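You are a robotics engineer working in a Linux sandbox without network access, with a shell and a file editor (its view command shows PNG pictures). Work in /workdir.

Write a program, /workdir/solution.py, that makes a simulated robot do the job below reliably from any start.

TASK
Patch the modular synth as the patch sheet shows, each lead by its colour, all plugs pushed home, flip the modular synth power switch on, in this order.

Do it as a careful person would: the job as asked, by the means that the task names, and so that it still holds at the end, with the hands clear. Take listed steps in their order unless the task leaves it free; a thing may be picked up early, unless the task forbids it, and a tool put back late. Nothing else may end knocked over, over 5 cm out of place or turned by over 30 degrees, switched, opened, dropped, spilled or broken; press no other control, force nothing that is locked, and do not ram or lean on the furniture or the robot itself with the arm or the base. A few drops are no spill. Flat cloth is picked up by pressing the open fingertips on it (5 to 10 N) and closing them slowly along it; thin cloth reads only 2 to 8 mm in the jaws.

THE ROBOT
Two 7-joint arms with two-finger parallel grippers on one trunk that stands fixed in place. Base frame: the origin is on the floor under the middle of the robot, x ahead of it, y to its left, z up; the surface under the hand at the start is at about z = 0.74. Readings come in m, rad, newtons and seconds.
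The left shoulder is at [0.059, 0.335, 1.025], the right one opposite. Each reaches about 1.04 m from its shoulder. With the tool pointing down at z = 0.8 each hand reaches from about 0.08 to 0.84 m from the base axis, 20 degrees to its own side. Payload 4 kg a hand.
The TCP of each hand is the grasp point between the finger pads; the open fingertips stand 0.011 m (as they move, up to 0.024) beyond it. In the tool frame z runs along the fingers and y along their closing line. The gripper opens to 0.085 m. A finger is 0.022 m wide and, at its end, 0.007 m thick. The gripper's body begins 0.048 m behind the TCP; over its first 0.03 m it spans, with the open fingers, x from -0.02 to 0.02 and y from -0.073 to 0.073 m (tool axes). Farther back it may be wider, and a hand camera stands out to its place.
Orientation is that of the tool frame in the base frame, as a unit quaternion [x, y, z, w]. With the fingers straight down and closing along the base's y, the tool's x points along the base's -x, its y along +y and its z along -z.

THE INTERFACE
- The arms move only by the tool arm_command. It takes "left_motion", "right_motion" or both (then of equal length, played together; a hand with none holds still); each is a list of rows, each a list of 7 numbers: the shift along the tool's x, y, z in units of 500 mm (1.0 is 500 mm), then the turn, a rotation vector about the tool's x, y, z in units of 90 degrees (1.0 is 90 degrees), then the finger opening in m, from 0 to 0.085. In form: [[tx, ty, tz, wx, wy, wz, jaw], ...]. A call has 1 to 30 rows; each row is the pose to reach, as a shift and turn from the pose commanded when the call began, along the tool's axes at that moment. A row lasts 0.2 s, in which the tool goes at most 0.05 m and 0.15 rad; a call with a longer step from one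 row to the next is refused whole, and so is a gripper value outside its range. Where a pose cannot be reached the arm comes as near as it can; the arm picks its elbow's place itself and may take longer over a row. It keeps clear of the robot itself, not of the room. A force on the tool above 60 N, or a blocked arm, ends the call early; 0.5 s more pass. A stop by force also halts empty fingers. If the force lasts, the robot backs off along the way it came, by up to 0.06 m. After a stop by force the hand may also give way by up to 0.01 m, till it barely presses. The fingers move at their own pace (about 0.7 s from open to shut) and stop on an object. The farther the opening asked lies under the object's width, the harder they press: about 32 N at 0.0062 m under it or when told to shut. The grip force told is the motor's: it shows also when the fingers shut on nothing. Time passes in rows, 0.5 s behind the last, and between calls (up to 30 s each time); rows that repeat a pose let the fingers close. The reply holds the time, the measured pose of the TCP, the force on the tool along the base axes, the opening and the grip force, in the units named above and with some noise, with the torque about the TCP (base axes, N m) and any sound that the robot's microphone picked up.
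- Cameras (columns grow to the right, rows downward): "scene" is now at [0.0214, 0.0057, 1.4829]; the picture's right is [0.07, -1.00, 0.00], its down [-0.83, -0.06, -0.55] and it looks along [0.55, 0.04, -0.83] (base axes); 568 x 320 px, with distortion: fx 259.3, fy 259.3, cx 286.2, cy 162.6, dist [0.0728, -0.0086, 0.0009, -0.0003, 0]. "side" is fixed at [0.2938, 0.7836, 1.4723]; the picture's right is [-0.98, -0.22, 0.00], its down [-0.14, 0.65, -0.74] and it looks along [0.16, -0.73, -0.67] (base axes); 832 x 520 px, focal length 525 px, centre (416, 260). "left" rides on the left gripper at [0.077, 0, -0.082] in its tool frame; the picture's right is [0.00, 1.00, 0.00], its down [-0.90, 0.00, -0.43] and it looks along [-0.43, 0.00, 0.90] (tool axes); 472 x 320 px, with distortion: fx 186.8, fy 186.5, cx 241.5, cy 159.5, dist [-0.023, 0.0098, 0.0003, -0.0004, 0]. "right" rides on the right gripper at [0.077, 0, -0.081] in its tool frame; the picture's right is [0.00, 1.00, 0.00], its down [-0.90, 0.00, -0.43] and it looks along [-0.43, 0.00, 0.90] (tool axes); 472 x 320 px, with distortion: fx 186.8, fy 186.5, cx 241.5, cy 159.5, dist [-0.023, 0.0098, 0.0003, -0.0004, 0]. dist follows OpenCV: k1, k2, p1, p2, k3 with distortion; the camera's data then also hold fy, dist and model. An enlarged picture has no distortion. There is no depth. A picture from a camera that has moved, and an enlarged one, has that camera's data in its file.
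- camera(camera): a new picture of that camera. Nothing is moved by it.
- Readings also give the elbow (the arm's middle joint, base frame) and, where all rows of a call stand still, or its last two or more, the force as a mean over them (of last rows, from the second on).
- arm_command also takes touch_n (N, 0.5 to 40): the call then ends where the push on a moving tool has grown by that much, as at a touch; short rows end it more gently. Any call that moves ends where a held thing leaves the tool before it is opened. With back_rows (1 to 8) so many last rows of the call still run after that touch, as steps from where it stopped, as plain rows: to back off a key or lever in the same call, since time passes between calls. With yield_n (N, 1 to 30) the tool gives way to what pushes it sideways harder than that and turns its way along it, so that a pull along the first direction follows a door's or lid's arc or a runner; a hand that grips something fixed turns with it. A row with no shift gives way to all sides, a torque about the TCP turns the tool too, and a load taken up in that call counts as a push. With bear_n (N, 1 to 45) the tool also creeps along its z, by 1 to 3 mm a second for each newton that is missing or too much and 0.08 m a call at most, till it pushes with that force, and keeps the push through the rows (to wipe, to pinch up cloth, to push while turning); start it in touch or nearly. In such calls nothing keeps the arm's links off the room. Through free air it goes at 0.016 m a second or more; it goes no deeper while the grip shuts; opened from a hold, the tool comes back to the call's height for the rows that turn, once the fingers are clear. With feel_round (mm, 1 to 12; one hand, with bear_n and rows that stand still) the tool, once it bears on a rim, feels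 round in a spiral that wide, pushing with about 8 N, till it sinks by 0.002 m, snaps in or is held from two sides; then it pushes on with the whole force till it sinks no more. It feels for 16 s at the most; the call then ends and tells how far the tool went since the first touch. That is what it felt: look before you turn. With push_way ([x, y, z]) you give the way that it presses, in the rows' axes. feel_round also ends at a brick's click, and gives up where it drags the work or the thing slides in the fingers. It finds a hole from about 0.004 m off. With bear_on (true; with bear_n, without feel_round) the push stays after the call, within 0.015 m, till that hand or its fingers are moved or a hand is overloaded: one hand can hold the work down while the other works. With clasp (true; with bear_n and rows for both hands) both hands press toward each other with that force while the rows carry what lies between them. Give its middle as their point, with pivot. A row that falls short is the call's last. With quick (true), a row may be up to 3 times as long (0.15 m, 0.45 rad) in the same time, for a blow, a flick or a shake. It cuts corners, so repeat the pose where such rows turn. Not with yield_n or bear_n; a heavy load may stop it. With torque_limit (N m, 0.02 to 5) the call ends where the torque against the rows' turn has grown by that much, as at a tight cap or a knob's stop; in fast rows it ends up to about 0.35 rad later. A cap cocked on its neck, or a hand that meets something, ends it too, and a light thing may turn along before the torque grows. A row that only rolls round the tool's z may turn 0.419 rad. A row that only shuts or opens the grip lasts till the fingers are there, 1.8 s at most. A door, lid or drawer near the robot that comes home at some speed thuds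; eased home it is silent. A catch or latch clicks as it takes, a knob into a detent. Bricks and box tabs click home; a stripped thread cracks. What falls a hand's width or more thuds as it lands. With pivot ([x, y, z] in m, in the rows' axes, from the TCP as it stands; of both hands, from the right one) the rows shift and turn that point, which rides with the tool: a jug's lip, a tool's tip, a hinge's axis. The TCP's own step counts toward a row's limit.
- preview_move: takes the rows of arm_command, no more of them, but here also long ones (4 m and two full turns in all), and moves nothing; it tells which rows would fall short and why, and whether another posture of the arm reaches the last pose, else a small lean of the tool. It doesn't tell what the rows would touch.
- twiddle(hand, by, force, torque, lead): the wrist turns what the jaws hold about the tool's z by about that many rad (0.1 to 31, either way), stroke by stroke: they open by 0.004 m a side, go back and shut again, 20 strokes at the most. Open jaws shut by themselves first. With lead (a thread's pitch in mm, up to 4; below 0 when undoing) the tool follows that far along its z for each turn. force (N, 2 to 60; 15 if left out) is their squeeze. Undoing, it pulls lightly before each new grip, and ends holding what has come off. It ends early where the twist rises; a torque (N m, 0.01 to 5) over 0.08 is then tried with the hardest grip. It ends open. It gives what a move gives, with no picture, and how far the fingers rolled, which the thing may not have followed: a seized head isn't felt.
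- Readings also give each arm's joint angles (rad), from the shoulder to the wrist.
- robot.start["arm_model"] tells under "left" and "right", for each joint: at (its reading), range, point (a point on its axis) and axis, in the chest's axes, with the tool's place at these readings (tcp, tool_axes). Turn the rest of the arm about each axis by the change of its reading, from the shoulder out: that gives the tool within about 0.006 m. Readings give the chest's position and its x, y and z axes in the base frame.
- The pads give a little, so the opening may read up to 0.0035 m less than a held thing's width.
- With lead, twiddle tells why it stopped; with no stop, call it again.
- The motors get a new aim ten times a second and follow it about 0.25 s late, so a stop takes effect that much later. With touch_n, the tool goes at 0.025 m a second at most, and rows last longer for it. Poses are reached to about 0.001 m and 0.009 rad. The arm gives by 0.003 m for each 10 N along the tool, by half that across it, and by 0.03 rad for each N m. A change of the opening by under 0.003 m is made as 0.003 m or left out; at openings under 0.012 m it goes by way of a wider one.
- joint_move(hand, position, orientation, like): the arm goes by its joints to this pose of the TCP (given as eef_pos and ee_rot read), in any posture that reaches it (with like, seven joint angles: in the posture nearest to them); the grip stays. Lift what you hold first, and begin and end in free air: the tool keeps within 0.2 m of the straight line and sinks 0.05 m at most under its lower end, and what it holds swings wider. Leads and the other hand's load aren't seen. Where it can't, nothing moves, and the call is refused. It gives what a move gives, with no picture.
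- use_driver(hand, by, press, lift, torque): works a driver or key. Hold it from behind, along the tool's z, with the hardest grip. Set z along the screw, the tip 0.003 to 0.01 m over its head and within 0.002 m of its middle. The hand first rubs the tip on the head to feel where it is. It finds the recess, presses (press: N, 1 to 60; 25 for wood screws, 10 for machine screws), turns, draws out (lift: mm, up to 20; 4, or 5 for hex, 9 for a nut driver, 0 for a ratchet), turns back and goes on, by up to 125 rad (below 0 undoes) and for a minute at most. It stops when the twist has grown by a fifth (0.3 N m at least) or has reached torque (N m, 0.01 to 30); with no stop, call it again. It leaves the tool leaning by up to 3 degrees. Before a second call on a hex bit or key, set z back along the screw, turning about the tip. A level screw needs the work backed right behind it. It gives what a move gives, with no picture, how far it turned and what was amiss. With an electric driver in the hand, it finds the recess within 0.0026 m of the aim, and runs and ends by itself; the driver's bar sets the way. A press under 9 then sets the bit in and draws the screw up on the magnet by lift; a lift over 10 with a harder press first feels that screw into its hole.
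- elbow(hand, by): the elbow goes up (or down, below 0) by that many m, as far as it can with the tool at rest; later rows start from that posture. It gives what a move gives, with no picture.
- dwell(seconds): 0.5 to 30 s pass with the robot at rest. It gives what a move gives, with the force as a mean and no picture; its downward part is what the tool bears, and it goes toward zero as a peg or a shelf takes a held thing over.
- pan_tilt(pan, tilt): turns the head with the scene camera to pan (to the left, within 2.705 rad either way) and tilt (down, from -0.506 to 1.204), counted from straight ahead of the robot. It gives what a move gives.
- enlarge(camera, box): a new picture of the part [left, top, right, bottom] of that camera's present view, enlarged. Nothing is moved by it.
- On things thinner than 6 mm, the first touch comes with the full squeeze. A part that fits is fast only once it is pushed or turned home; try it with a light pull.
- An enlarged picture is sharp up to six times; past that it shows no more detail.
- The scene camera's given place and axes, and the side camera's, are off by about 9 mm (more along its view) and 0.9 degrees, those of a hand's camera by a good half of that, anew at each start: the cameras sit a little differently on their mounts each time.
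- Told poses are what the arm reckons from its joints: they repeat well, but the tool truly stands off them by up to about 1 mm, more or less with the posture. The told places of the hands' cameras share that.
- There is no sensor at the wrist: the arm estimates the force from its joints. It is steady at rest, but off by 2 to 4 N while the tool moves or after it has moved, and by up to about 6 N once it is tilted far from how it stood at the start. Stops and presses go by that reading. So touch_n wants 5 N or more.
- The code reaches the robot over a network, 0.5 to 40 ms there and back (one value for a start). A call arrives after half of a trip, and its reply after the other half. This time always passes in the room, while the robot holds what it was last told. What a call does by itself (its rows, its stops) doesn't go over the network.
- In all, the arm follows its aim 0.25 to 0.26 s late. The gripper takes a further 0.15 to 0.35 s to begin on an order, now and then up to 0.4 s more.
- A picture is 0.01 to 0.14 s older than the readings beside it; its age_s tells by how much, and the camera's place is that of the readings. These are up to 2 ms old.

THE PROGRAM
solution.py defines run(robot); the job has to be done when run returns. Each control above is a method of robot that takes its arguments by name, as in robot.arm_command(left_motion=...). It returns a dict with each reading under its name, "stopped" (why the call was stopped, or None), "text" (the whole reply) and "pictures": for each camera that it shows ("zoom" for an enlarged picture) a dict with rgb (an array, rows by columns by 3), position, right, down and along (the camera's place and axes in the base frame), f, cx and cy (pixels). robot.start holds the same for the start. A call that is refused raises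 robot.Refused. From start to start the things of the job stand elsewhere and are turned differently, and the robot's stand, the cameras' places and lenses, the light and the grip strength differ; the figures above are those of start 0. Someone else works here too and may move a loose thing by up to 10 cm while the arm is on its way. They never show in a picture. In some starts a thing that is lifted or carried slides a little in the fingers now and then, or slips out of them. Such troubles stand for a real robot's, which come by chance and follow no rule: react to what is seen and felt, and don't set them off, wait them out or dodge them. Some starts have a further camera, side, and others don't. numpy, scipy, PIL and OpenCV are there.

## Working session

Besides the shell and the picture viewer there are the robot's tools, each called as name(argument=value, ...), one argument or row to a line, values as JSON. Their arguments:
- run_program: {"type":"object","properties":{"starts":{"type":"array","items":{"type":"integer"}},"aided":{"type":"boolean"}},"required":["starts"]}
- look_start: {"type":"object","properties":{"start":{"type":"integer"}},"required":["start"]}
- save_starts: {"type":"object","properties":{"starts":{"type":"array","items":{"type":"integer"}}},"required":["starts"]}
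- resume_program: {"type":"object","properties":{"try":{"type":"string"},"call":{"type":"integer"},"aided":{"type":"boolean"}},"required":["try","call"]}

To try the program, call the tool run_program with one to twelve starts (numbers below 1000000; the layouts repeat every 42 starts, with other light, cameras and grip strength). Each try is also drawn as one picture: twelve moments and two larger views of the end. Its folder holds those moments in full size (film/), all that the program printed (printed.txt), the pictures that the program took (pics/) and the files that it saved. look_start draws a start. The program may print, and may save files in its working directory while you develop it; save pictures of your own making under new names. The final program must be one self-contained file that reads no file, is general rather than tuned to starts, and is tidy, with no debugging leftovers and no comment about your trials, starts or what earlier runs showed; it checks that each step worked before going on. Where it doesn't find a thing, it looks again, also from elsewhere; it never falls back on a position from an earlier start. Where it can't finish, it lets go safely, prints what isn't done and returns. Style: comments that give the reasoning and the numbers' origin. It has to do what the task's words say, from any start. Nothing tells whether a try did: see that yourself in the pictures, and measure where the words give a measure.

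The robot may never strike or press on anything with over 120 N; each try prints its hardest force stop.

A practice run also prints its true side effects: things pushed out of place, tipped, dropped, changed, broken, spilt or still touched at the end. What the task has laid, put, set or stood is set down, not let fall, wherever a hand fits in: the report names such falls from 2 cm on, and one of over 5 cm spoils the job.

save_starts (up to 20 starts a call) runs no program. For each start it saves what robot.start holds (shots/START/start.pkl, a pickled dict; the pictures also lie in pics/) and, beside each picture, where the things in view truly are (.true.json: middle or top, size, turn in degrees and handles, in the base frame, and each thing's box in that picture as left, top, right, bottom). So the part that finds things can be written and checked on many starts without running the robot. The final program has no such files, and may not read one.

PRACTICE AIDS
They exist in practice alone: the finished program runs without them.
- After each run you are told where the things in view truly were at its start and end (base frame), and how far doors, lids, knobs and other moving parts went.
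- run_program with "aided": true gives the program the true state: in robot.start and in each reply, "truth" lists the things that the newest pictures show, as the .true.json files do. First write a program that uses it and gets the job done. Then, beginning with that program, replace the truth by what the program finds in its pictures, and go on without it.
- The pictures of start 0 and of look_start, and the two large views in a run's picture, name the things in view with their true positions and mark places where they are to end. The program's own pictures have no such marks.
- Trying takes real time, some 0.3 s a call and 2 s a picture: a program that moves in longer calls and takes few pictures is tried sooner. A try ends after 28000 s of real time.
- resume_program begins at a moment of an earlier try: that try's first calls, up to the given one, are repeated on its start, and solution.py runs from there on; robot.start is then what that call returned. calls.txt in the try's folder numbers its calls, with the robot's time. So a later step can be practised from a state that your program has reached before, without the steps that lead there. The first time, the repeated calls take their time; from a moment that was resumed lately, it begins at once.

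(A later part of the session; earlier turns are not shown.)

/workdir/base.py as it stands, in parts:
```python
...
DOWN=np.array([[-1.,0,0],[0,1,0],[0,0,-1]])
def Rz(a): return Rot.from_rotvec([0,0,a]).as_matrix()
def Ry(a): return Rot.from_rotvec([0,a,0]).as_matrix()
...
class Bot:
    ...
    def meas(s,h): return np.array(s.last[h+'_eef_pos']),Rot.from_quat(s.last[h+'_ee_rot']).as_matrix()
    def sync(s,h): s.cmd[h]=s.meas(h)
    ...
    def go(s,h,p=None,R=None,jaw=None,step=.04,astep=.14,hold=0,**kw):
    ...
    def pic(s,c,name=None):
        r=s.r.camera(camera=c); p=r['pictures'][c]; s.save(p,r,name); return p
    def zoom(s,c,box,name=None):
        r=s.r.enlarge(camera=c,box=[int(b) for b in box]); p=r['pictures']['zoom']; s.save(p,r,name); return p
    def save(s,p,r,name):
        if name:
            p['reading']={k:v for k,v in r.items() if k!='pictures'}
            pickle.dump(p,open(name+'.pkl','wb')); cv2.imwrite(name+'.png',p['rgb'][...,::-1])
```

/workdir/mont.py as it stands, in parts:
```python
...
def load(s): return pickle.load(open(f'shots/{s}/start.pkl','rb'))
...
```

```bash
cd /workdir; ls runs/004_start0 runs/004_start0/pics; cd runs/004_start0; python -c "
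import cv2,numpy as np
def L(n):
    i=cv2.imread(n+'.png'); i=cv2.resize(i,None,fx=1.5,fy=1.5,interpolation=cv2.INTER_CUBIC); o=np.zeros((482,852,3),np.uint8); o[:i.shape[0],:i.shape[1]]=i; return o
cv2.imwrite('/workdir/v/a.png',np.vstack([np.hstack([L('sheet'),L('synth')]),np.hstack([L('r0'),L('r0z')])]))
cv2.imwrite('/workdir/v/b.png',np.vstack([np.hstack([L('r1z'),L('r2')]),np.hstack([L('r2z'),L('r3')])]))
"
```

```text
runs/004_start0:
calls.txt
film
film.png
pics
printed.txt
r0.pkl
r0.png
r0z.pkl
r0z.png
r1.pkl
r1.png
r1z.pkl
r1z.png
r2.pkl
r2.png
r2z.pkl
r2z.png
r3.pkl
r3.png
scene.pkl
scene.png
scenefull.pkl
scenefull.png
sheet.pkl
sheet.png
solution.py
synth.pkl
synth.png

runs/004_start0/pics:
000_left.json
000_left.png
000_right.json
000_right.png
000_scene.json
000_scene.png
000_side.json
000_side.png
003_scene.json
003_scene.png
004_zoom.json
004_zoom.png
005_zoom.json
005_zoom.png
006_zoom.json
006_zoom.png
008_right.json
008_right.png
009_zoom.json
009_zoom.png
012_right.json
012_right.png
013_zoom.json
013_zoom.png
015_right.json
015_right.png
016_zoom.json
016_zoom.png
018_right.json
018_right.png
```

View /workdir/v/a.png

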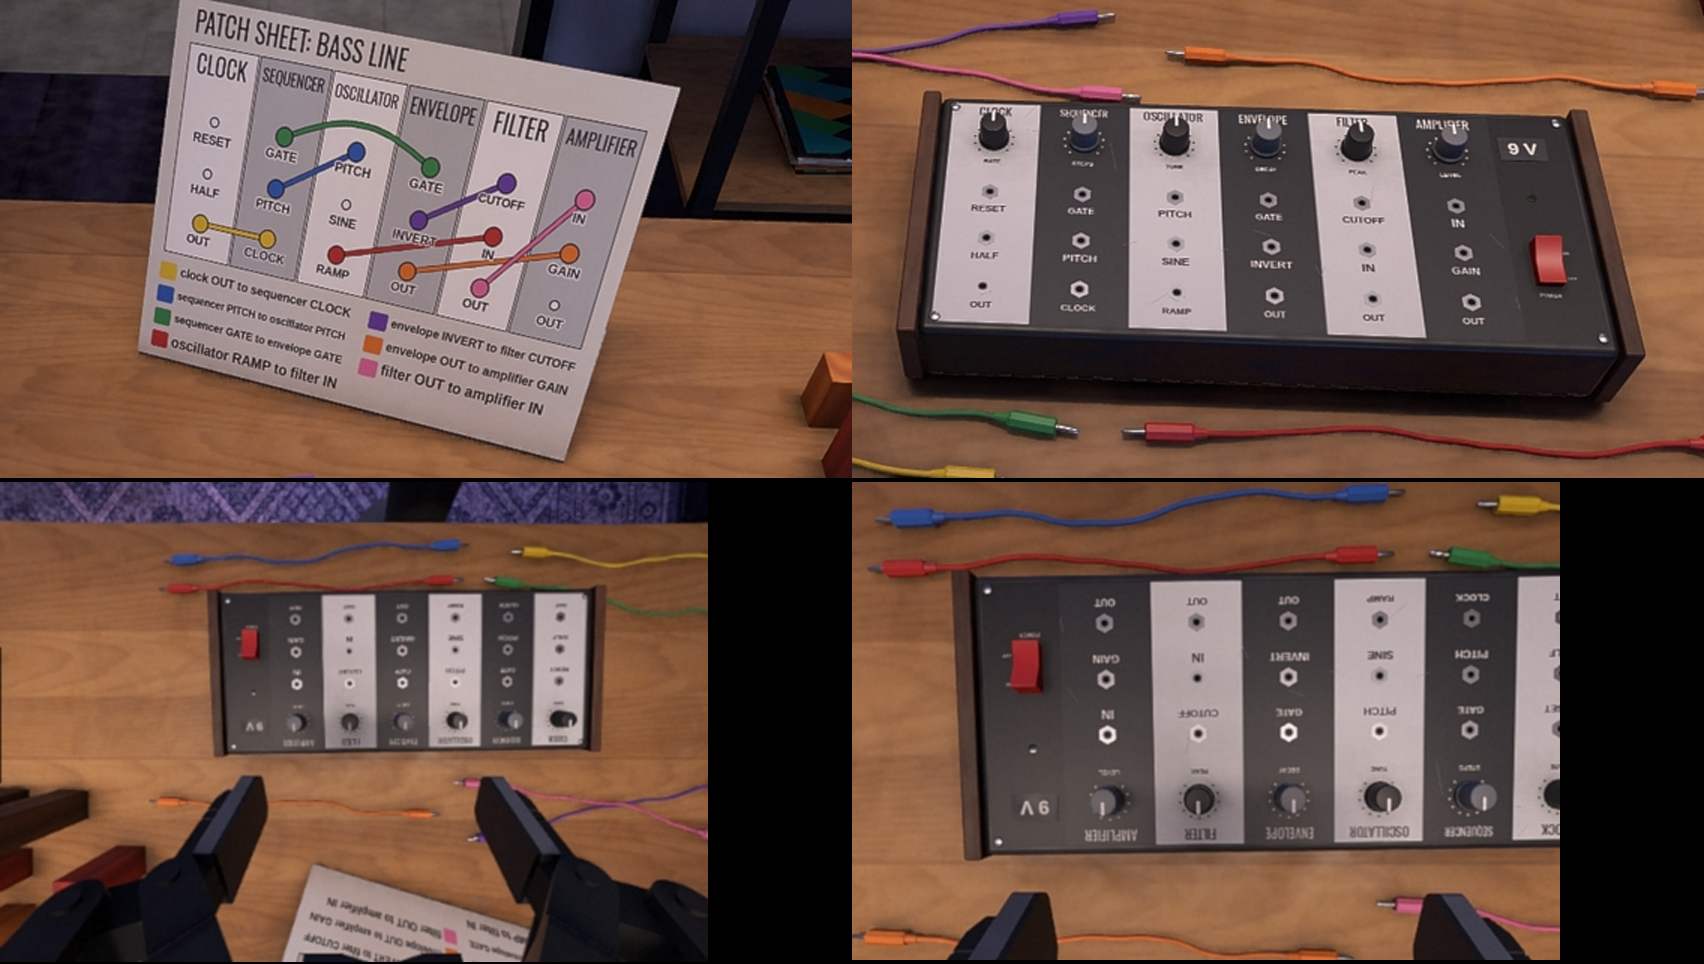

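View /workdir/v/b.png

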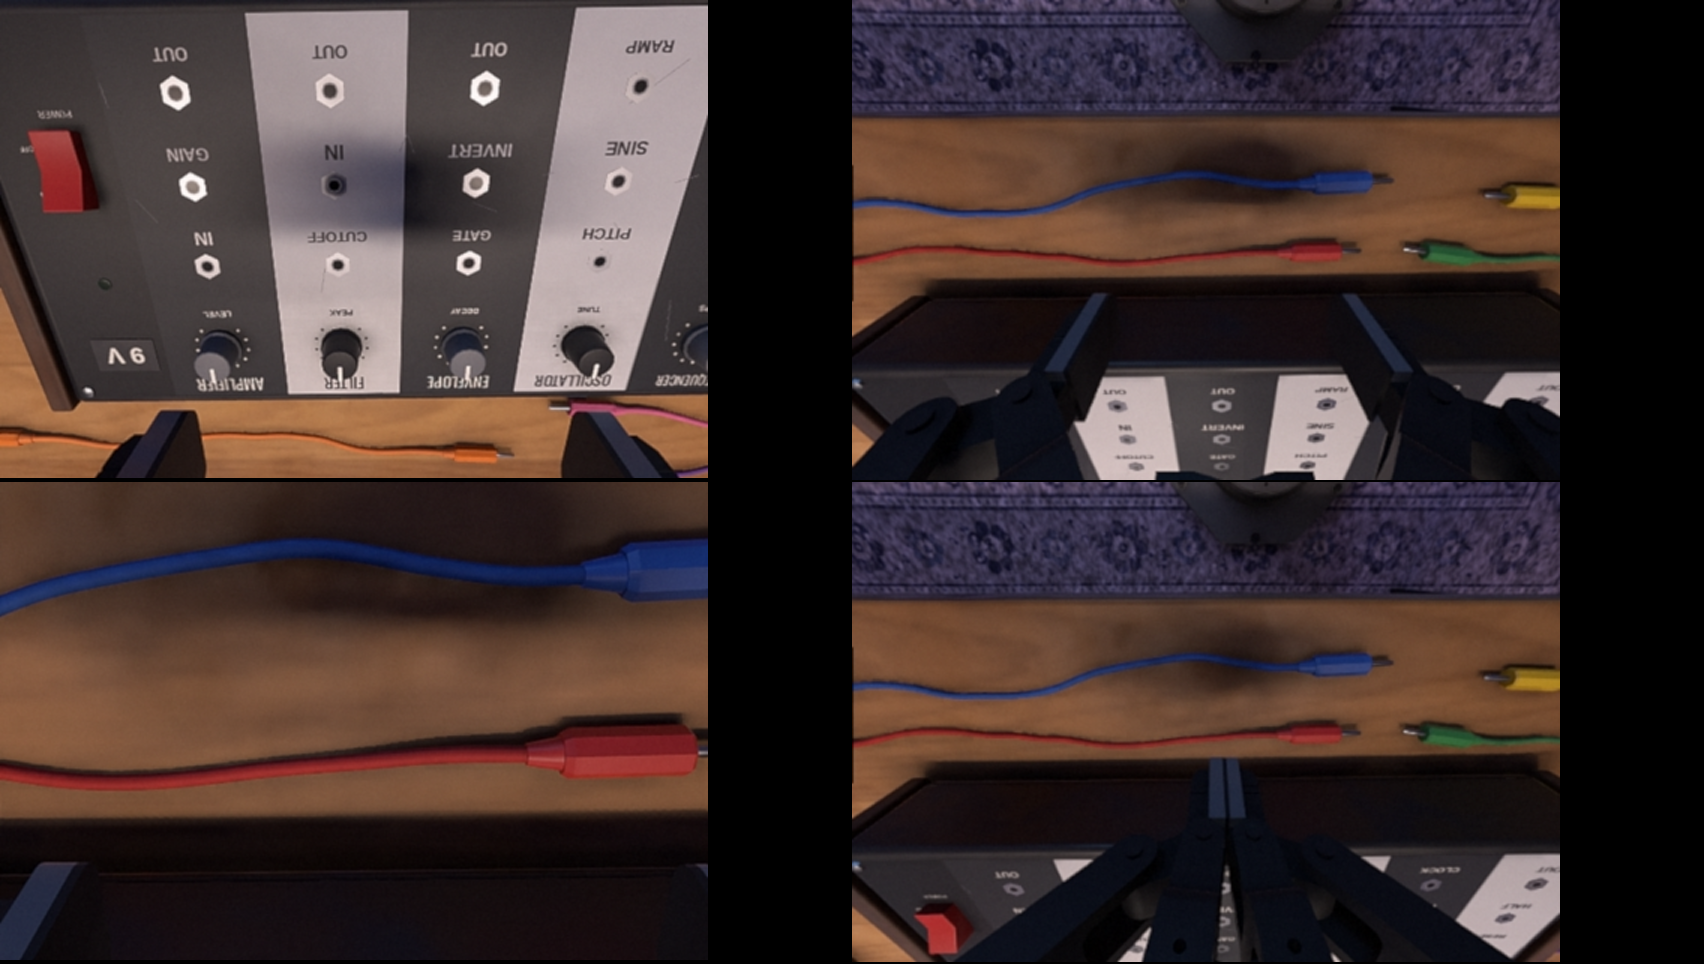

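```bash
cd /workdir
cat >> base.py <<'E'
class Arm:
    def __init__(s,m,chest):
        s.at=np.array(m['at']); s.lo,s.hi=np.array(m['range']).T
        s.pt=np.array(m['point'])+chest; s.ax=np.array(m['axis']); s.ax/=np.linalg.norm(s.ax,axis=1)[:,None]
        s.p0=np.array(m['tcp'])+chest; s.R0=Rot.from_matrix(np.array(m['tool_axes']).T).as_matrix()
    def fk(s,q):
        R=np.eye(3);t=np.zeros(3);P=[];A=[]
        for i in range(7):
            P.append(R@s.pt[i]+t);A.append(R@s.ax[i])
            r=cv2.Rodrigues(s.ax[i]*(q[i]-s.at[i]))[0]
            t=t+R@(s.pt[i]-r@s.pt[i]);R=R@r
        return R@s.p0+t,R@s.R0,np.array(P),np.array(A)
E
cat base.py > solution.py; cat >> solution.py <<'E'
def look(b,h,target,dist,tilt,head,roll,name):
    # camera looks at the target from dist; tool leaned
    R=Rz(head)@Ry(tilt)@Rz(roll)@DOWN
    al=R@np.array([-.43,0,.903]); c=np.array(target)-al*dist
    p=c-R@np.array([.077,0,-.082])
    b.go(h,p,R)
    if np.linalg.norm(b.meas(h)[0]-p)>.003: print(b.last['text']); b.sync(h)
    b.pic(h,name); b.zoom(h,[118,80,354,240],name+'z')
def run(robot):
    b=Bot(robot); d=np.radians
    r=robot.preview_move(right_motion=[[0,0,0.1,0,0,0,.085],[0,0,.2,0,0,.5,.085],[0,0,.2,0,0,1,.085],[-1,0,.2,0,0,1,.085]]); print(r)
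    b.go('left',[.35,.45,1.1],DOWN)
    T=[.52,-.08,.795]
    for k,(dist,tilt,head,roll) in enumerate([(.3,15,0,0),(.25,-20,0,0),(.25,0,45,0),(.25,0,90,0),(.25,25,90,0),(.25,0,135,0),(.25,-20,45,0),(.25,0,-20,0)]):
        look(b,'right',T,dist,d(tilt),d(head),d(roll),f'r{k}')
    b.go('right',[.35,-.45,1.1],DOWN)
    T=[.52,0.0,.795]
    for k,(dist,tilt,head,roll) in enumerate([(.3,15,0,0),(.25,-20,0,0),(.25,0,-45,0),(.25,0,-90,0),(.25,25,-90,0),(.25,0,-135,0),(.25,-20,-45,0),(.25,0,20,0)]):
        look(b,'left',T,dist,d(tilt),d(head),d(roll),f'l{k}')
E
```

```text
(no output)
```

run_program(
  starts=[0],
)

```text
start 0: the program ran to its end; ended at 35 s after 51 calls; force stops 0; side effects: none; picture: runs/005_start0/film.png
truly, at the start (base frame, m): yellow patch lead middle [0.348, 0.236, 0.743]; yellow plug middle [0.354, 0.41, 0.746], turned -7.0 degrees; yellow plug middle [0.341, 0.063, 0.746], turned -7.0 degrees; blue patch lead middle [0.343, -0.208, 0.743]; blue plug middle [0.333, -0.035, 0.746], turned -1.0 degrees; blue plug middle [0.352, -0.382, 0.746], turned -1.0 degrees; green patch lead middle [0.404, 0.2, 0.743]; green plug middle [0.428, 0.372, 0.746], turned -13.0 degrees; green plug middle [0.378, 0.028, 0.746], turned -12.0 degrees; red patch lead middle [0.383, -0.216, 0.743]; red plug middle [0.377, -0.042, 0.746], turned -2.0 degrees; red plug middle [0.388, -0.389, 0.746], turned -2.0 degrees; purple patch lead middle [0.678, 0.185, 0.743]; purple plug middle [0.641, 0.355, 0.746], turned 4.0 degrees; purple plug middle [0.715, 0.014, 0.746], turned 8.0 degrees; orange patch lead middle [0.674, -0.24, 0.743]
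truly, at the end (base frame, m): yellow patch lead middle [0.348, 0.236, 0.743]; yellow plug middle [0.354, 0.41, 0.746], turned -7.0 degrees; yellow plug middle [0.341, 0.063, 0.746], turned -7.0 degrees; blue patch lead middle [0.343, -0.208, 0.743]; blue plug middle [0.333, -0.035, 0.746], turned -1.0 degrees; blue plug middle [0.352, -0.382, 0.746], turned -1.0 degrees; green patch lead middle [0.404, 0.2, 0.743]; green plug middle [0.428, 0.372, 0.746], turned -13.0 degrees; green plug middle [0.378, 0.028, 0.746], turned -12.0 degrees; red patch lead middle [0.383, -0.216, 0.743]; red plug middle [0.377, -0.042, 0.746], turned -2.0 degrees; red plug middle [0.388, -0.389, 0.746], turned -2.0 degrees; purple patch lead middle [0.678, 0.185, 0.743]; purple plug middle [0.641, 0.355, 0.746], turned 4.0 degrees; purple plug middle [0.715, 0.014, 0.746], turned 8.0 degrees; orange patch lead middle [0.674, -0.24, 0.743]
 [-0.434 -0.05   0.225] F [0.1, 0.6, -0.9] gap 0.0853 0.0 q [0.108, 1.41, -2.025, 1.272, 1.541, 2.051, 3.058] []
time_s: 30.0
left_eef_pos: [0.5126, 0.0265, 0.9388]
left_ee_rot: [0.622, 0.783, 0.0, 0.0]
left_ft_force: [0.1, 0.6, -0.9]
left_ft_torque: [-0.03, 0.2, 0.23]
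left_finger_gap: 0.0853
left_finger_force: 0.0
left_joint angles: [0.108, 1.41, -2.025, 1.272, 1.541, 2.051, 3.058]
left_elbow: [0.4739, 0.299, 1.0979]
left hand out of reach, approached as far as the arm can: row 1 (row 1: joint 6, 7 at its end (1 is at the shoulder); short by 0.015 m and 0.122 rad)
right_eef_pos: [0.3505, -0.4508, 1.0987]
right_ee_rot: [-0.003, 1.0, 0.002, 0.002]
right_ft_force: [0.5, -0.3, -1.9]
right_ft_torque: [0.01, 0.09, -0.1]
right_finger_gap: 0.0853
right_finger_force: 0.1
right_joint angles: [-1.293, 0.902, -2.14, 1.663, 0.791, 1.939, 2.421]
right_elbow: [0.1349, -0.649, 1.2898]
left joints allow a turn about the tool's z of: [0.0, -6.283]
chest position: [-0.0, 0.0002, 1.0245]
chest axes: [[1.0, 0.0, 0.0], [0.0, 1.0, 0.0], [0.0, 0.0, 1.0]]
head pan, tilt: [0.073, 0.986]
left t 30.8 err mm [-28.9   4.9   0. ] ang [0.    0.    1.014] F [0.1, 0.4, -1.0] gap 0.0853 0.0 q [0.108, 1.41, -2.025, 1.272, 1.541, 2.051, 3.058] []
time_s: 30.8
left_eef_pos: [0.5127, 0.0265, 0.9388]
left_ee_rot: [0.622, 0.783, 0.0, 0.0]
left_ft_force: [0.1, 0.4, -1.0]
left_ft_torque: [0.03, 0.2, 0.24]
left_finger_gap: 0.0853
left_finger_force: 0.0
left_joint angles: [0.108, 1.41, -2.025, 1.272, 1.541, 2.051, 3.058]
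left_elbow: [0.4739, 0.3002, 1.0978]
left hand out of reach, approached as far as the arm can: row 1 (row 1: joint 6, 7 at its end (1 is at the shoulder); short by 0.005 m and 0.122 rad)
right_eef_pos: [0.3505, -0.4508, 1.0987]
right_ee_rot: [-0.003, 1.0, 0.002, 0.002]
right_ft_force: [0.5, -0.3, -1.8]
right_ft_torque: [0.0, 0.09, -0.11]
right_finger_gap: 0.0853
right_finger_force: 0.0
right_joint angles: [-1.293, 0.904, -2.14, 1.663, 0.791, 1.939, 2.421]
right_elbow: [0.135, -0.6488, 1.2891]
left joints allow a turn about the tool's z of: [0.0, -6.283]
chest position: [-0.0, 0.0002, 1.0245]
chest axes: [[1.0, 0.0, 0.0], [0.0, 1.0, 0.0], [0.0, 0.0, 1.0]]
head pan, tilt: [0.073, 0.986]
left t 32.5 err mm [-0.6  0.7 -0.2] ang [ 0.002 -0.004 -0.002] F [-1.5, 1.4, 0.8] gap 0.0853 0.0 q [-0.204, 1.335, -1.923, 1.909, 1.52, 1.62, 2.183] []
left t 34.9 err mm [-1.  -0.2 -0.7] ang [ 0.002  0.    -0.003] F [0.4, 0.3, 0.1] gap 0.0853 0.1 q [0.126, 1.199, -1.653, 1.253, 1.237, 1.759, 1.37] []
```

```bash
cd /workdir; cat > mt.py <<'E'
import sys,cv2,numpy as np,os
# montage: mt.py out cols scale files...
out,cols,sc=sys.argv[1],int(sys.argv[2]),float(sys.argv[3])
ims=[]
for f in sys.argv[4:]:
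    i=cv2.imread(f)
    if i is None: continue
    i=cv2.resize(i,None,fx=sc,fy=sc,interpolation=cv2.INTER_AREA if sc<1 else cv2.INTER_CUBIC)
    cv2.putText(i,os.path.basename(f)[:-4],(3,14),0,.45,(0,255,255),1); ims.append(i)
H=max(i.shape[0] for i in ims);W=max(i.shape[1] for i in ims)
rows=(len(ims)+cols-1)//cols
o=np.zeros((rows*H,cols*W,3),np.uint8)
for k,i in enumerate(ims): o[k//cols*H:k//cols*H+i.shape[0],k%cols*W:k%cols*W+i.shape[1]]=i
cv2.imwrite(out,o)
E
cd runs/005_start0; head -c 1500 printed.txt; grep -E "^(left|right) t|out of reach" printed.txt | cut -c1-200; python /workdir/mt.py /workdir/v/a.png 4 0.8 [rl]?z.png
```

```text
{'stopped': None, 'text': 'right hand would fall short: row 4 (row 4: joint 4 at its end (1 is at the shoulder); short by 0.219 m and 0.0 rad; no clear posture reaches the last pose from here)', 'right hand would fall short': 'row 4 (row 4: joint 4 at its end (1 is at the shoulder); short by 0.219 m and 0.0 rad; no clear posture reaches the last pose from here)', 'pictures': {}}
left t 2.6 err mm [-0.5 -0.1 -0.4] ang [-0.004 -0.004  0.002] F [-0.4, 0.8, 0.5] gap 0.0853 0.1 q [-1.639, 0.408, -1.721, 1.658, 0.401, 1.545, 3.035] []
right t 5.1 err mm [ 0.2 -0.4  1.1] ang [-0.     0.003 -0.002] F [0.4, 1.0, -2.9] gap 0.0853 0.0 q [0.173, 0.819, -0.642, 0.956, 0.286, 1.689, 2.45] []
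right t 6.7 err mm [-0.1 -0.4  1.2] ang [ 0.001 -0.001 -0.004] F [0.7, -1.6, -0.6] gap 0.0853 0.1 q [0.29, 0.403, -0.585, 1.951, 0.738, 0.735, 1.796] []
right t 9.4 err mm [-0.  -0.7  0.5] ang [-0.002  0.004  0.   ] F [-2.2, -0.4, -2.3] gap 0.0853 0.0 q [-0.077, 0.756, -1.019, 1.473, 0.653, 1.285, 2.92] []
right t 11.3 err mm [-7.6  2.3 -0.4] ang [-0.001  0.001 -0.238] F [0.9, 0.1, -2.6] gap 0.0853 0.1 q [-0.089, 1.407, -2.03, 1.438, 1.452, 2.046, 3.058] []
time_s: 11.3
left_eef_pos: [0.35, 0.4496, 1.1]
left_ee_rot: [-0.001, 1.0, 0.0, 0.0]
left_ft_force: [0.1, 0.6, 0.6]
left_ft_torque: [-0.05, 0.27, 0.08]
left_finger_gap: 0.0853
left_finger_force: 0.1
left_joint angles: [-1.628, 0.405, -1.71, 1.655, 0.4, 1.548, 3.033]
left_elbow: [0.038, 0.4891, 1.4138]
right_eef_pos: [0.5124, -0.1082, 0.9384]
right_eeleft t 2.6 err mm [-0.5 -0.1 -0.4] ang [-0.004 -0.004  0.002] F [-0.4, 0.8, 0.5] gap 0.0853 0.1 q [-1.639, 0.408, -1.721, 1.658, 0.401, 1.545, 3.035] []
right t 5.1 err mm [ 0.2 -0.4  1.1] ang [-0.     0.003 -0.002] F [0.4, 1.0, -2.9] gap 0.0853 0.0 q [0.173, 0.819, -0.642, 0.956, 0.286, 1.689, 2.45] []
right t 6.7 err mm [-0.1 -0.4  1.2] ang [ 0.001 -0.001 -0.004] F [0.7, -1.6, -0.6] gap 0.0853 0.1 q [0.29, 0.403, -0.585, 1.951, 0.738, 0.735, 1.796] []
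right t 9.4 err mm [-0.  -0.7  0.5] ang [-0.002  0.004  0.   ] F [-2.2, -0.4, -2.3] gap 0.0853 0.0 q [-0.077, 0.756, -1.019, 1.473, 0.653, 1.285, 2.92] []
right t 11.3 err mm [-7.6  2.3 -0.4] ang [-0.001  0.001 -0.238] F [0.9, 0.1, -2.6] gap 0.0853 0.1 q [-0.089, 1.407, -2.03, 1.438, 1.452, 2.046, 3.058] []
right hand out of reach, approached as far as the arm can: row 5 (row 5: joint 6, 7 at its end (1 is at the shoulder); short by 0.004 m and 0.105 rad)
right t 12.1 err mm [ -8.7 -59.1   0.5] ang [ 0.422 -0.052 -0.227] F [0.6, 1.7, -2.6] gap 0.0853 0.0 q [-0.08, 1.401, -2.021, 1.435, 1.45, 2.047, 3.061] []
right hand out of reach, approached as far as the arm can: row 1 (row 1: joint 6, 7 at its end (1 is at the shoulder); short by 0.014 m and 0.105 rad)
right t 12.9 err mm [-30.3  -4.3  -0.2] ang [-0.012 -0.006 -1.016] F [0.7, 1.7, -2.6] gap 0.0853 0.1 q [-0.08, 1.401, -2.021, 1.435, 1.45, 2.047, 3.061] []
right hand out of reach, approached as far as the arm can: row 1 (row 1: joint 6, 7 at its end (1 is at the shoulder); short by 0.005 m and 0.122 rad)
right t 14.5 err mm [-0.5 -0.2 -0.1] ang [ 0.005 -0.008  0.007] F [-1.1, -0.3, -2.1] gap 0.0853 0.1 q [-0.433, 1.335, -1.967, 2.019, 1.454, 1.58, 2.286] []
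right t 16.9 err mm [-1.  -0.1  0. ] ang [ 0.001 -0.004  0.005] F [-1.0, -0.5, -2.0] gap 0.0853 0.0 q [-0.087, 1.178, -1.695, 1.447, 1.196, 1.73, 1.382] []
right t 20.0 err mm [ 0.1 -1.3 -1.1] ang [ 0.006 -0.004  0.006] F [-0.3, -0.4, -1.2] gap 0.0853 0.1 q [-1.297, 0.904, -2.142, 1.662, 0.789, 1.939, 2.423] []
left t 23.4 err mm [ 0.3  0.2 -0. ] ang [-0.002  0.001  0.   ] F [0.9, 1.0, 0.5] gap 0.0853 0.1 q [0.276, 1.004, -0.991, 0.724, 0.581, 1.833, 2.238] []
left t 25.1 err mm [-0.3  0.  -0.1] ang [ 0.001 -0.003 -0.004] F [0.3, -0.4, -0.8] gap 0.0853 0.0 q [0.309, 0.609, -0.859, 1.766, 0.949, 0.984, 1.548] []
left t 27.1 err mm [-0.2 -0.9 -0.1] ang [-0.006  0.007  0.001] F [0.9, 1.0, -0.1] gap 0.0853 0.1 q [0.089, 0.892, -1.126, 1.306, 0.784, 1.41, 2.758] []
left t 29.2 err mm [-6.4 -2.8 -0.2] ang [-0.001  0.001  0.228] F [-0.9, 1.5, -1.1] gap 0.0853 0.0 q [0.106, 1.412, -2.026, 1.272, 1.541, 2.051, 3.061] []
left hand out of reach, approached as far as the arm can: row 5 (row 5: joint 6, 7 at its end (1 is at the shoulder); short by 0.003 m and 0.105 rad)
left t 30.0 err mm [-7.4 59.6  0.6] ang [-0.434 -0.05   0.225] F [0.1, 0.6, -0.9] gap 0.0853 0.0 q [0.108, 1.41, -2.025, 1.272, 1.541, 2.051, 3.058] []
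left hand out of reach, approached as far as the arm can: row 1 (row 1: joint 6, 7 at its end (1 is at the shoulder); short by 0.015 m and 0.122 rad)
left t 30.8 err mm [-28.9   4.9   0. ] ang [0.    0.    1.014] F [0.1, 0.4, -1.0] gap 0.0853 0.0 q [0.108, 1.41, -2.025, 1.272, 1.541, 2.051, 3.058] []
left hand out of reach, approached as far as the arm can: row 1 (row 1: joint 6, 7 at its end (1 is at the shoulder); short by 0.005 m and 0.122 rad)
left t 32.5 err mm [-0.6  0.7 -0.2] ang [ 0.002 -0.004 -0.002] F [-1.5, 1.4, 0.8] gap 0.0853 0.0 q [-0.204, 1.335, -1.923, 1.909, 1.52, 1.62, 2.183] []
left t 34.9 err mm [-1.  -0.2 -0.7] ang [ 0.002  0.    -0.003] F [0.4, 0.3, 0.1] gap 0.0853 0.1 q [0.126, 1.199, -1.653, 1.253, 1.237, 1.759, 1.37] []
```

View /workdir/v/a.png

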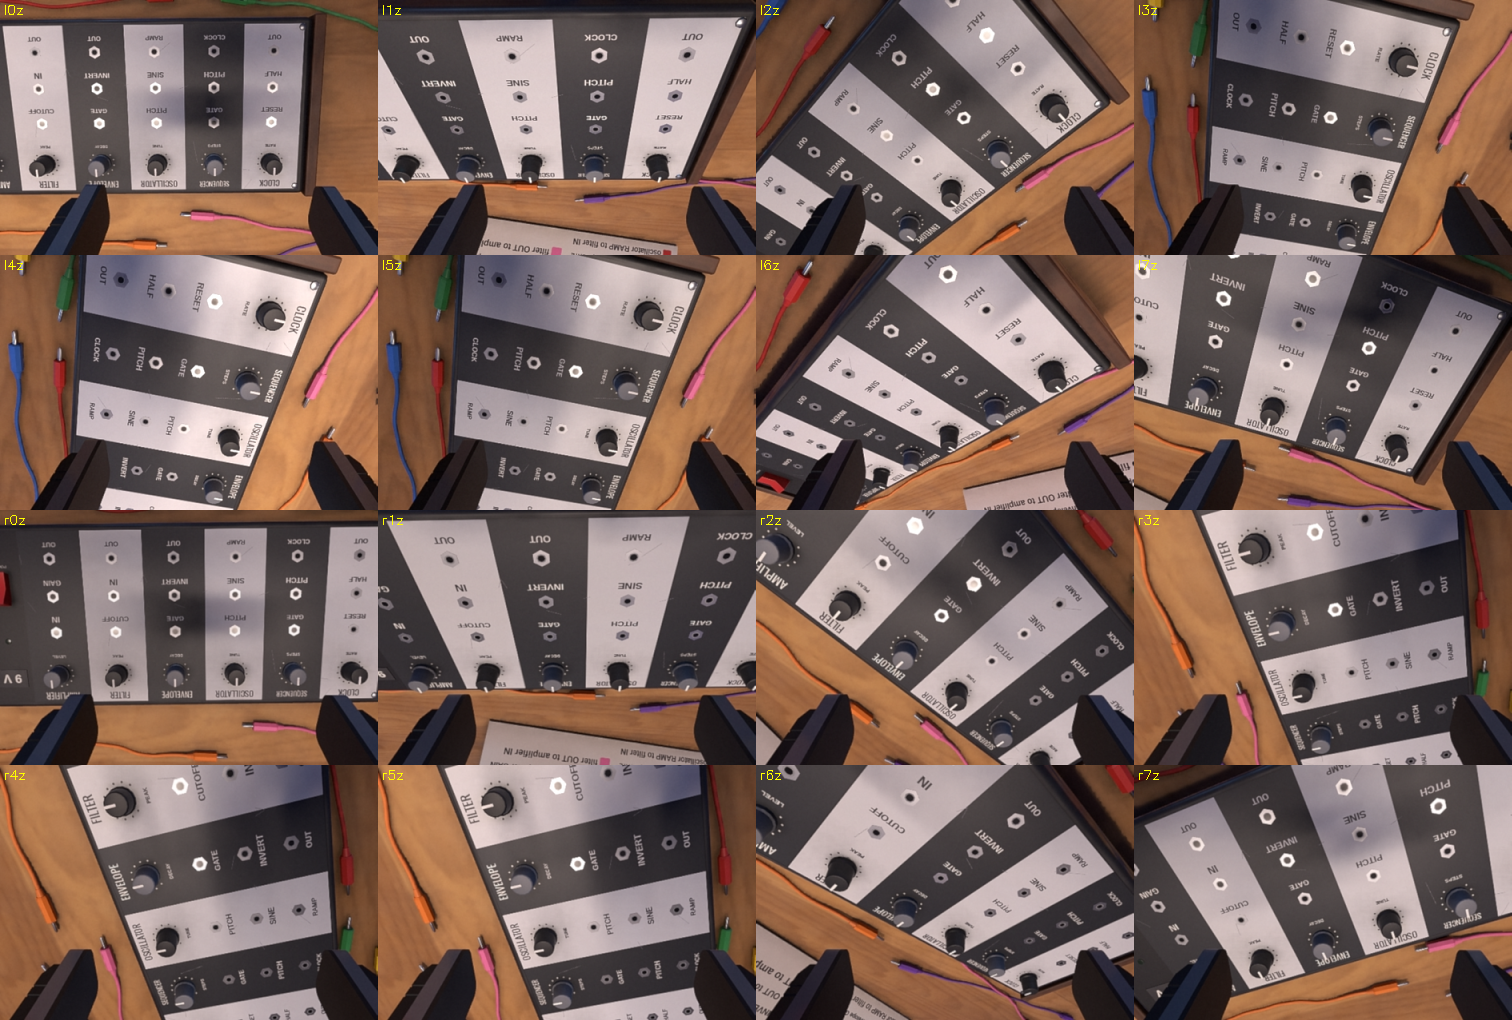

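```bash
cd /workdir; cat > cam.py <<'E'
import numpy as np,cv2,pickle
from scipy.spatial.transform import Rotation as Rot
class View:
    def __init__(s,p):
        s.rgb=p['rgb']; s.c=np.array(p['position'],float)
        s.R=Rot.from_matrix(np.array([p['right'],p['down'],p['along']]).T).as_matrix()
        s.f=np.array([p['f'],p.get('fy',p['f'])]); s.k=np.array([p['cx'],p['cy']]); s.dist=np.array(p.get('dist',[0]*5),float)
        s.p=p
    def proj(s,X,c=None,R=None):
        c=s.c if c is None else c; R=s.R if R is None else R
        q=(np.asarray(X)-c)@R; x=q[...,0]/q[...,2]; y=q[...,1]/q[...,2]
        k1,k2,p1,p2,k3=s.dist; r=x*x+y*y; g=1+r*(k1+r*(k2+r*k3))
        return np.stack([x*g+2*p1*x*y+p2*(r+2*x*x),y*g+p1*(r+2*y*y)+2*p2*x*y],-1)*s.f+s.k-.5
    def ray(s,uv):
        uv=np.asarray(uv,float); K=np.array([[s.f[0],0,s.k[0]-.5],[0,s.f[1],s.k[1]-.5],[0,0,1]])
        n=cv2.undistortPoints(uv.reshape(-1,1,2),K,s.dist).reshape(uv.shape)
        d=np.concatenate([n,np.ones(n.shape[:-1]+(1,))],-1)@s.R.T
        return d/np.linalg.norm(d,axis=-1,keepdims=True)
    def onz(s,uv,z):
        d=s.ray(uv); return s.c+d*((z-s.c[2])/d[...,2])[...,None]
    def sample(s,X,img=None):
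        uv=s.proj(X).astype(np.float32)
        return cv2.remap(s.rgb if img is None else img,uv[...,0],uv[...,1],cv2.INTER_LINEAR)
def lv(f): return View(pickle.load(open(f,'rb')))
E
cat > t1.py <<'E'
from cam import *
v=lv('runs/005_start0/r0z.pkl'); v2=lv('runs/005_start0/l0z.pkl');v3=lv('runs/004_start0/r0z.pkl')
xs=np.arange(.63,.40,-.0005); ys=np.arange(.2,-.3,-.0005)
X=np.stack(np.broadcast_arrays(xs[:,None],ys[None],.795),-1)
o=np.vstack([a.sample(X) for a in (v,v2)])
cv2.imwrite('v/a.png',o[...,::-1])
E
python t1.py
```

```text
(no output)
```

View /workdir/v/a.png

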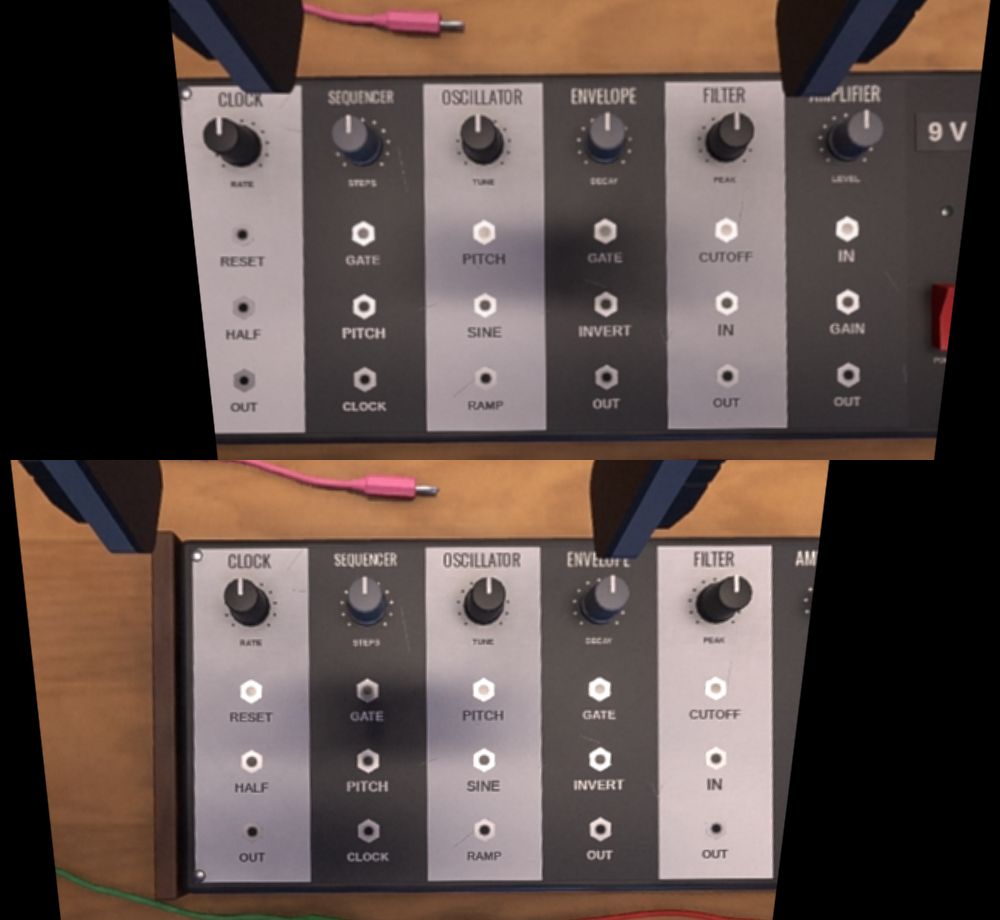

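```bash
cd /workdir; cat > t2.py <<'E'
from cam import *
from scipy.optimize import least_squares
from scipy.ndimage import map_coordinates,gaussian_filter1d
import glob
views=[(f.split('/')[-1][0],lv(f)) for f in sorted(glob.glob('runs/005_start0/[rl]?z.pkl'))+sorted(glob.glob('runs/005_start0/[rl]?.pkl'))]
def edges():
    E=[]
    for c in (0,2,4):
        for s in (-1,1):
            for t in np.linspace(-.9,.9,19): E.append((c,s,t,s,0))
            for t in np.linspace(-.7,.7,6): E.append((c,t,s,0,s))
    return np.array(E)
E=edges()
def model(x):
    px,py,pz,yaw,P,hw,hl=x[:7]
    U=np.array([np.sin(yaw),-np.cos(yaw),0]);V=np.array([np.cos(yaw),np.sin(yaw),0])
    X=np.array([px,py,pz])+((E[:,0]-2)*P+E[:,1]*hw)[:,None]*U+(E[:,2]*hl)[:,None]*V
    return X,E[:,3:4]*U+E[:,4:5]*V
def pose(v,d): return v.c+v.R@d[:3],v.R@Rot.from_rotvec(d[3:]).as_matrix()
x=np.r_[.5015,-.042,.795,.01,.06,.0297,.085,np.zeros(12)]
for it,rng in enumerate([14,10,6,4,3,3]):
    obs=[]
    X,N=model(x)
    for h,v in views:
        d=x[7:13] if h=='r' else x[13:19]; c,R=pose(v,d)
        a=v.proj(X,c,R); T=np.cross(N,[0,0,1]); t=v.proj(X+T*.001,c,R)-a; t/=np.linalg.norm(t,axis=1)[:,None]
        n=np.stack([t[:,1],-t[:,0]],1); n*=np.sign(((v.proj(X+N*.001,c,R)-a)*n).sum(1))[:,None]
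        r=max(3,int(rng*v.f[0]/370)); ss=np.arange(-r,r+.01,.25)
        g=v.rgb.astype(float).min(2)
        pts=a[:,None]+ss[None,:,None]*n[:,None]
        pr=np.mean([map_coordinates(g,[(pts+k*t[:,None])[...,1],(pts+k*t[:,None])[...,0]],order=1,cval=np.nan) for k in(-1,0,1)],0)
        gr=-gaussian_filter1d(pr,3,order=1,axis=1,mode='nearest')*4
        ok=np.isfinite(gr).all(1); gr=np.nan_to_num(gr); i=gr.argmax(1); ok&=(gr.max(1)>12)&(i>0)&(i<len(ss)-1)
        i=np.clip(i,1,len(ss)-2);j=np.arange(len(i)); den=gr[j,i-1]-2*gr[j,i]+gr[j,i+1]-1e-9
        o=ss[i]+.25*.5*(gr[j,i-1]-gr[j,i+1])/den
        obs.append((ok,a+o[:,None]*n,n))
    def res(x,split=False):
        X,N=model(x);out=[]
        for (h,v),(ok,p,n) in zip(views,obs):
            c,R=pose(v,x[7:13] if h=='r' else x[13:19])
            out.append(((v.proj(X,c,R)-p)*n).sum(1)[ok])
        return out if split else np.concatenate(out)
    s=least_squares(res,x,loss='cauchy',f_scale=max(.5,rng/6),x_scale=.001); x=s.x
    print(np.median(abs(s.fun)).round(3),len(s.fun),np.round(x[:7],4),np.round(x[7:]*1e3,1))
print([round(float(np.median(abs(r))),2) for r in res(x,True)])
np.save('x5.npy',x)
# rectified mean picture in panel frame
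px,py,pz,yaw=x[:4];U=np.array([np.sin(yaw),-np.cos(yaw),0]);V=np.array([np.cos(yaw),np.sin(yaw),0])
us=np.arange(-.18,.30,.0004);vs=np.arange(.11,-.11,-.0004)
G=np.array([px,py,pz])+us[None,:,None]*U+vs[:,None,None]*V
out=[]
for h,v in [('r',lv('runs/004_start0/r0z.pkl')),('l',lv('runs/005_start0/l0z.pkl'))]:
    v.c,v.R=pose(v,x[7:13] if h=='r' else x[13:19]); im=v.sample(G).copy()
    for u in np.arange(-.16,.3,.02): cv2.line(im,(int((u+.18)/.0004),0),(int((u+.18)/.0004),12),(0,255,0)); cv2.putText(im,str(round(u*1e3)),(int((u+.18)/.0004)-10,25),0,.35,(0,255,0))
    for w in np.arange(-.1,.11,.02): cv2.line(im,(0,int((.11-w)/.0004)),(12,int((.11-w)/.0004)),(0,255,0)); cv2.putText(im,str(round(w*1e3)),(14,int((.11-w)/.0004)+4),0,.35,(0,255,0))
    out.append(im)
cv2.imwrite('v/a.png',np.vstack(out)[...,::-1])
E
python t2.py
```

```text
0.207 3700 [ 0.5008 -0.0466  0.8038  0.0282  0.0575  0.0285  0.0826] [ -4.9   2.1   6.    4.6   8.2 -16.9  -5.3   0.5  -6.2   7.5   1.8 -20.3]
0.179 4060 [ 0.5006 -0.0469  0.8032  0.0316  0.0573  0.0284  0.0824] [ -5.    1.8   7.4   4.4   8.9 -19.9  -6.   -0.7  -5.1   5.    3.3 -23.5]
0.172 4074 [ 0.5006 -0.0468  0.8033  0.0314  0.0573  0.0284  0.0823] [ -5.    1.9   7.4   4.6   8.9 -19.9  -5.9  -0.8  -5.1   4.7   3.1 -23.4]
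0.168 4080 [ 0.5006 -0.0468  0.8033  0.0314  0.0573  0.0284  0.0823] [ -5.    2.1   7.4   4.9   9.1 -20.   -5.8  -0.9  -5.2   4.5   2.9 -23.6]
0.161 4080 [ 0.5006 -0.0468  0.8033  0.0316  0.0573  0.0284  0.0823] [ -5.    2.2   7.4   5.1   9.2 -20.2  -5.8  -0.9  -5.2   4.5   2.8 -23.8]
0.161 4079 [ 0.5006 -0.0468  0.8033  0.0316  0.0573  0.0284  0.0823] [ -5.    2.2   7.4   5.1   9.2 -20.2  -5.8  -0.9  -5.2   4.5   2.8 -23.8]
[0.22, 0.53, 0.36, 0.1, 0.23, 0.19, 0.4, 0.07, 0.21, 0.3, 0.34, 0.12, 0.09, 0.1, 0.5, 0.36, 0.14, 0.37, 0.05, 0.08, 0.12, 0.1, 0.19, 0.08, 0.11, 0.14, 0.14, 0.14, 0.12, 0.1, 0.24, 0.26]
```

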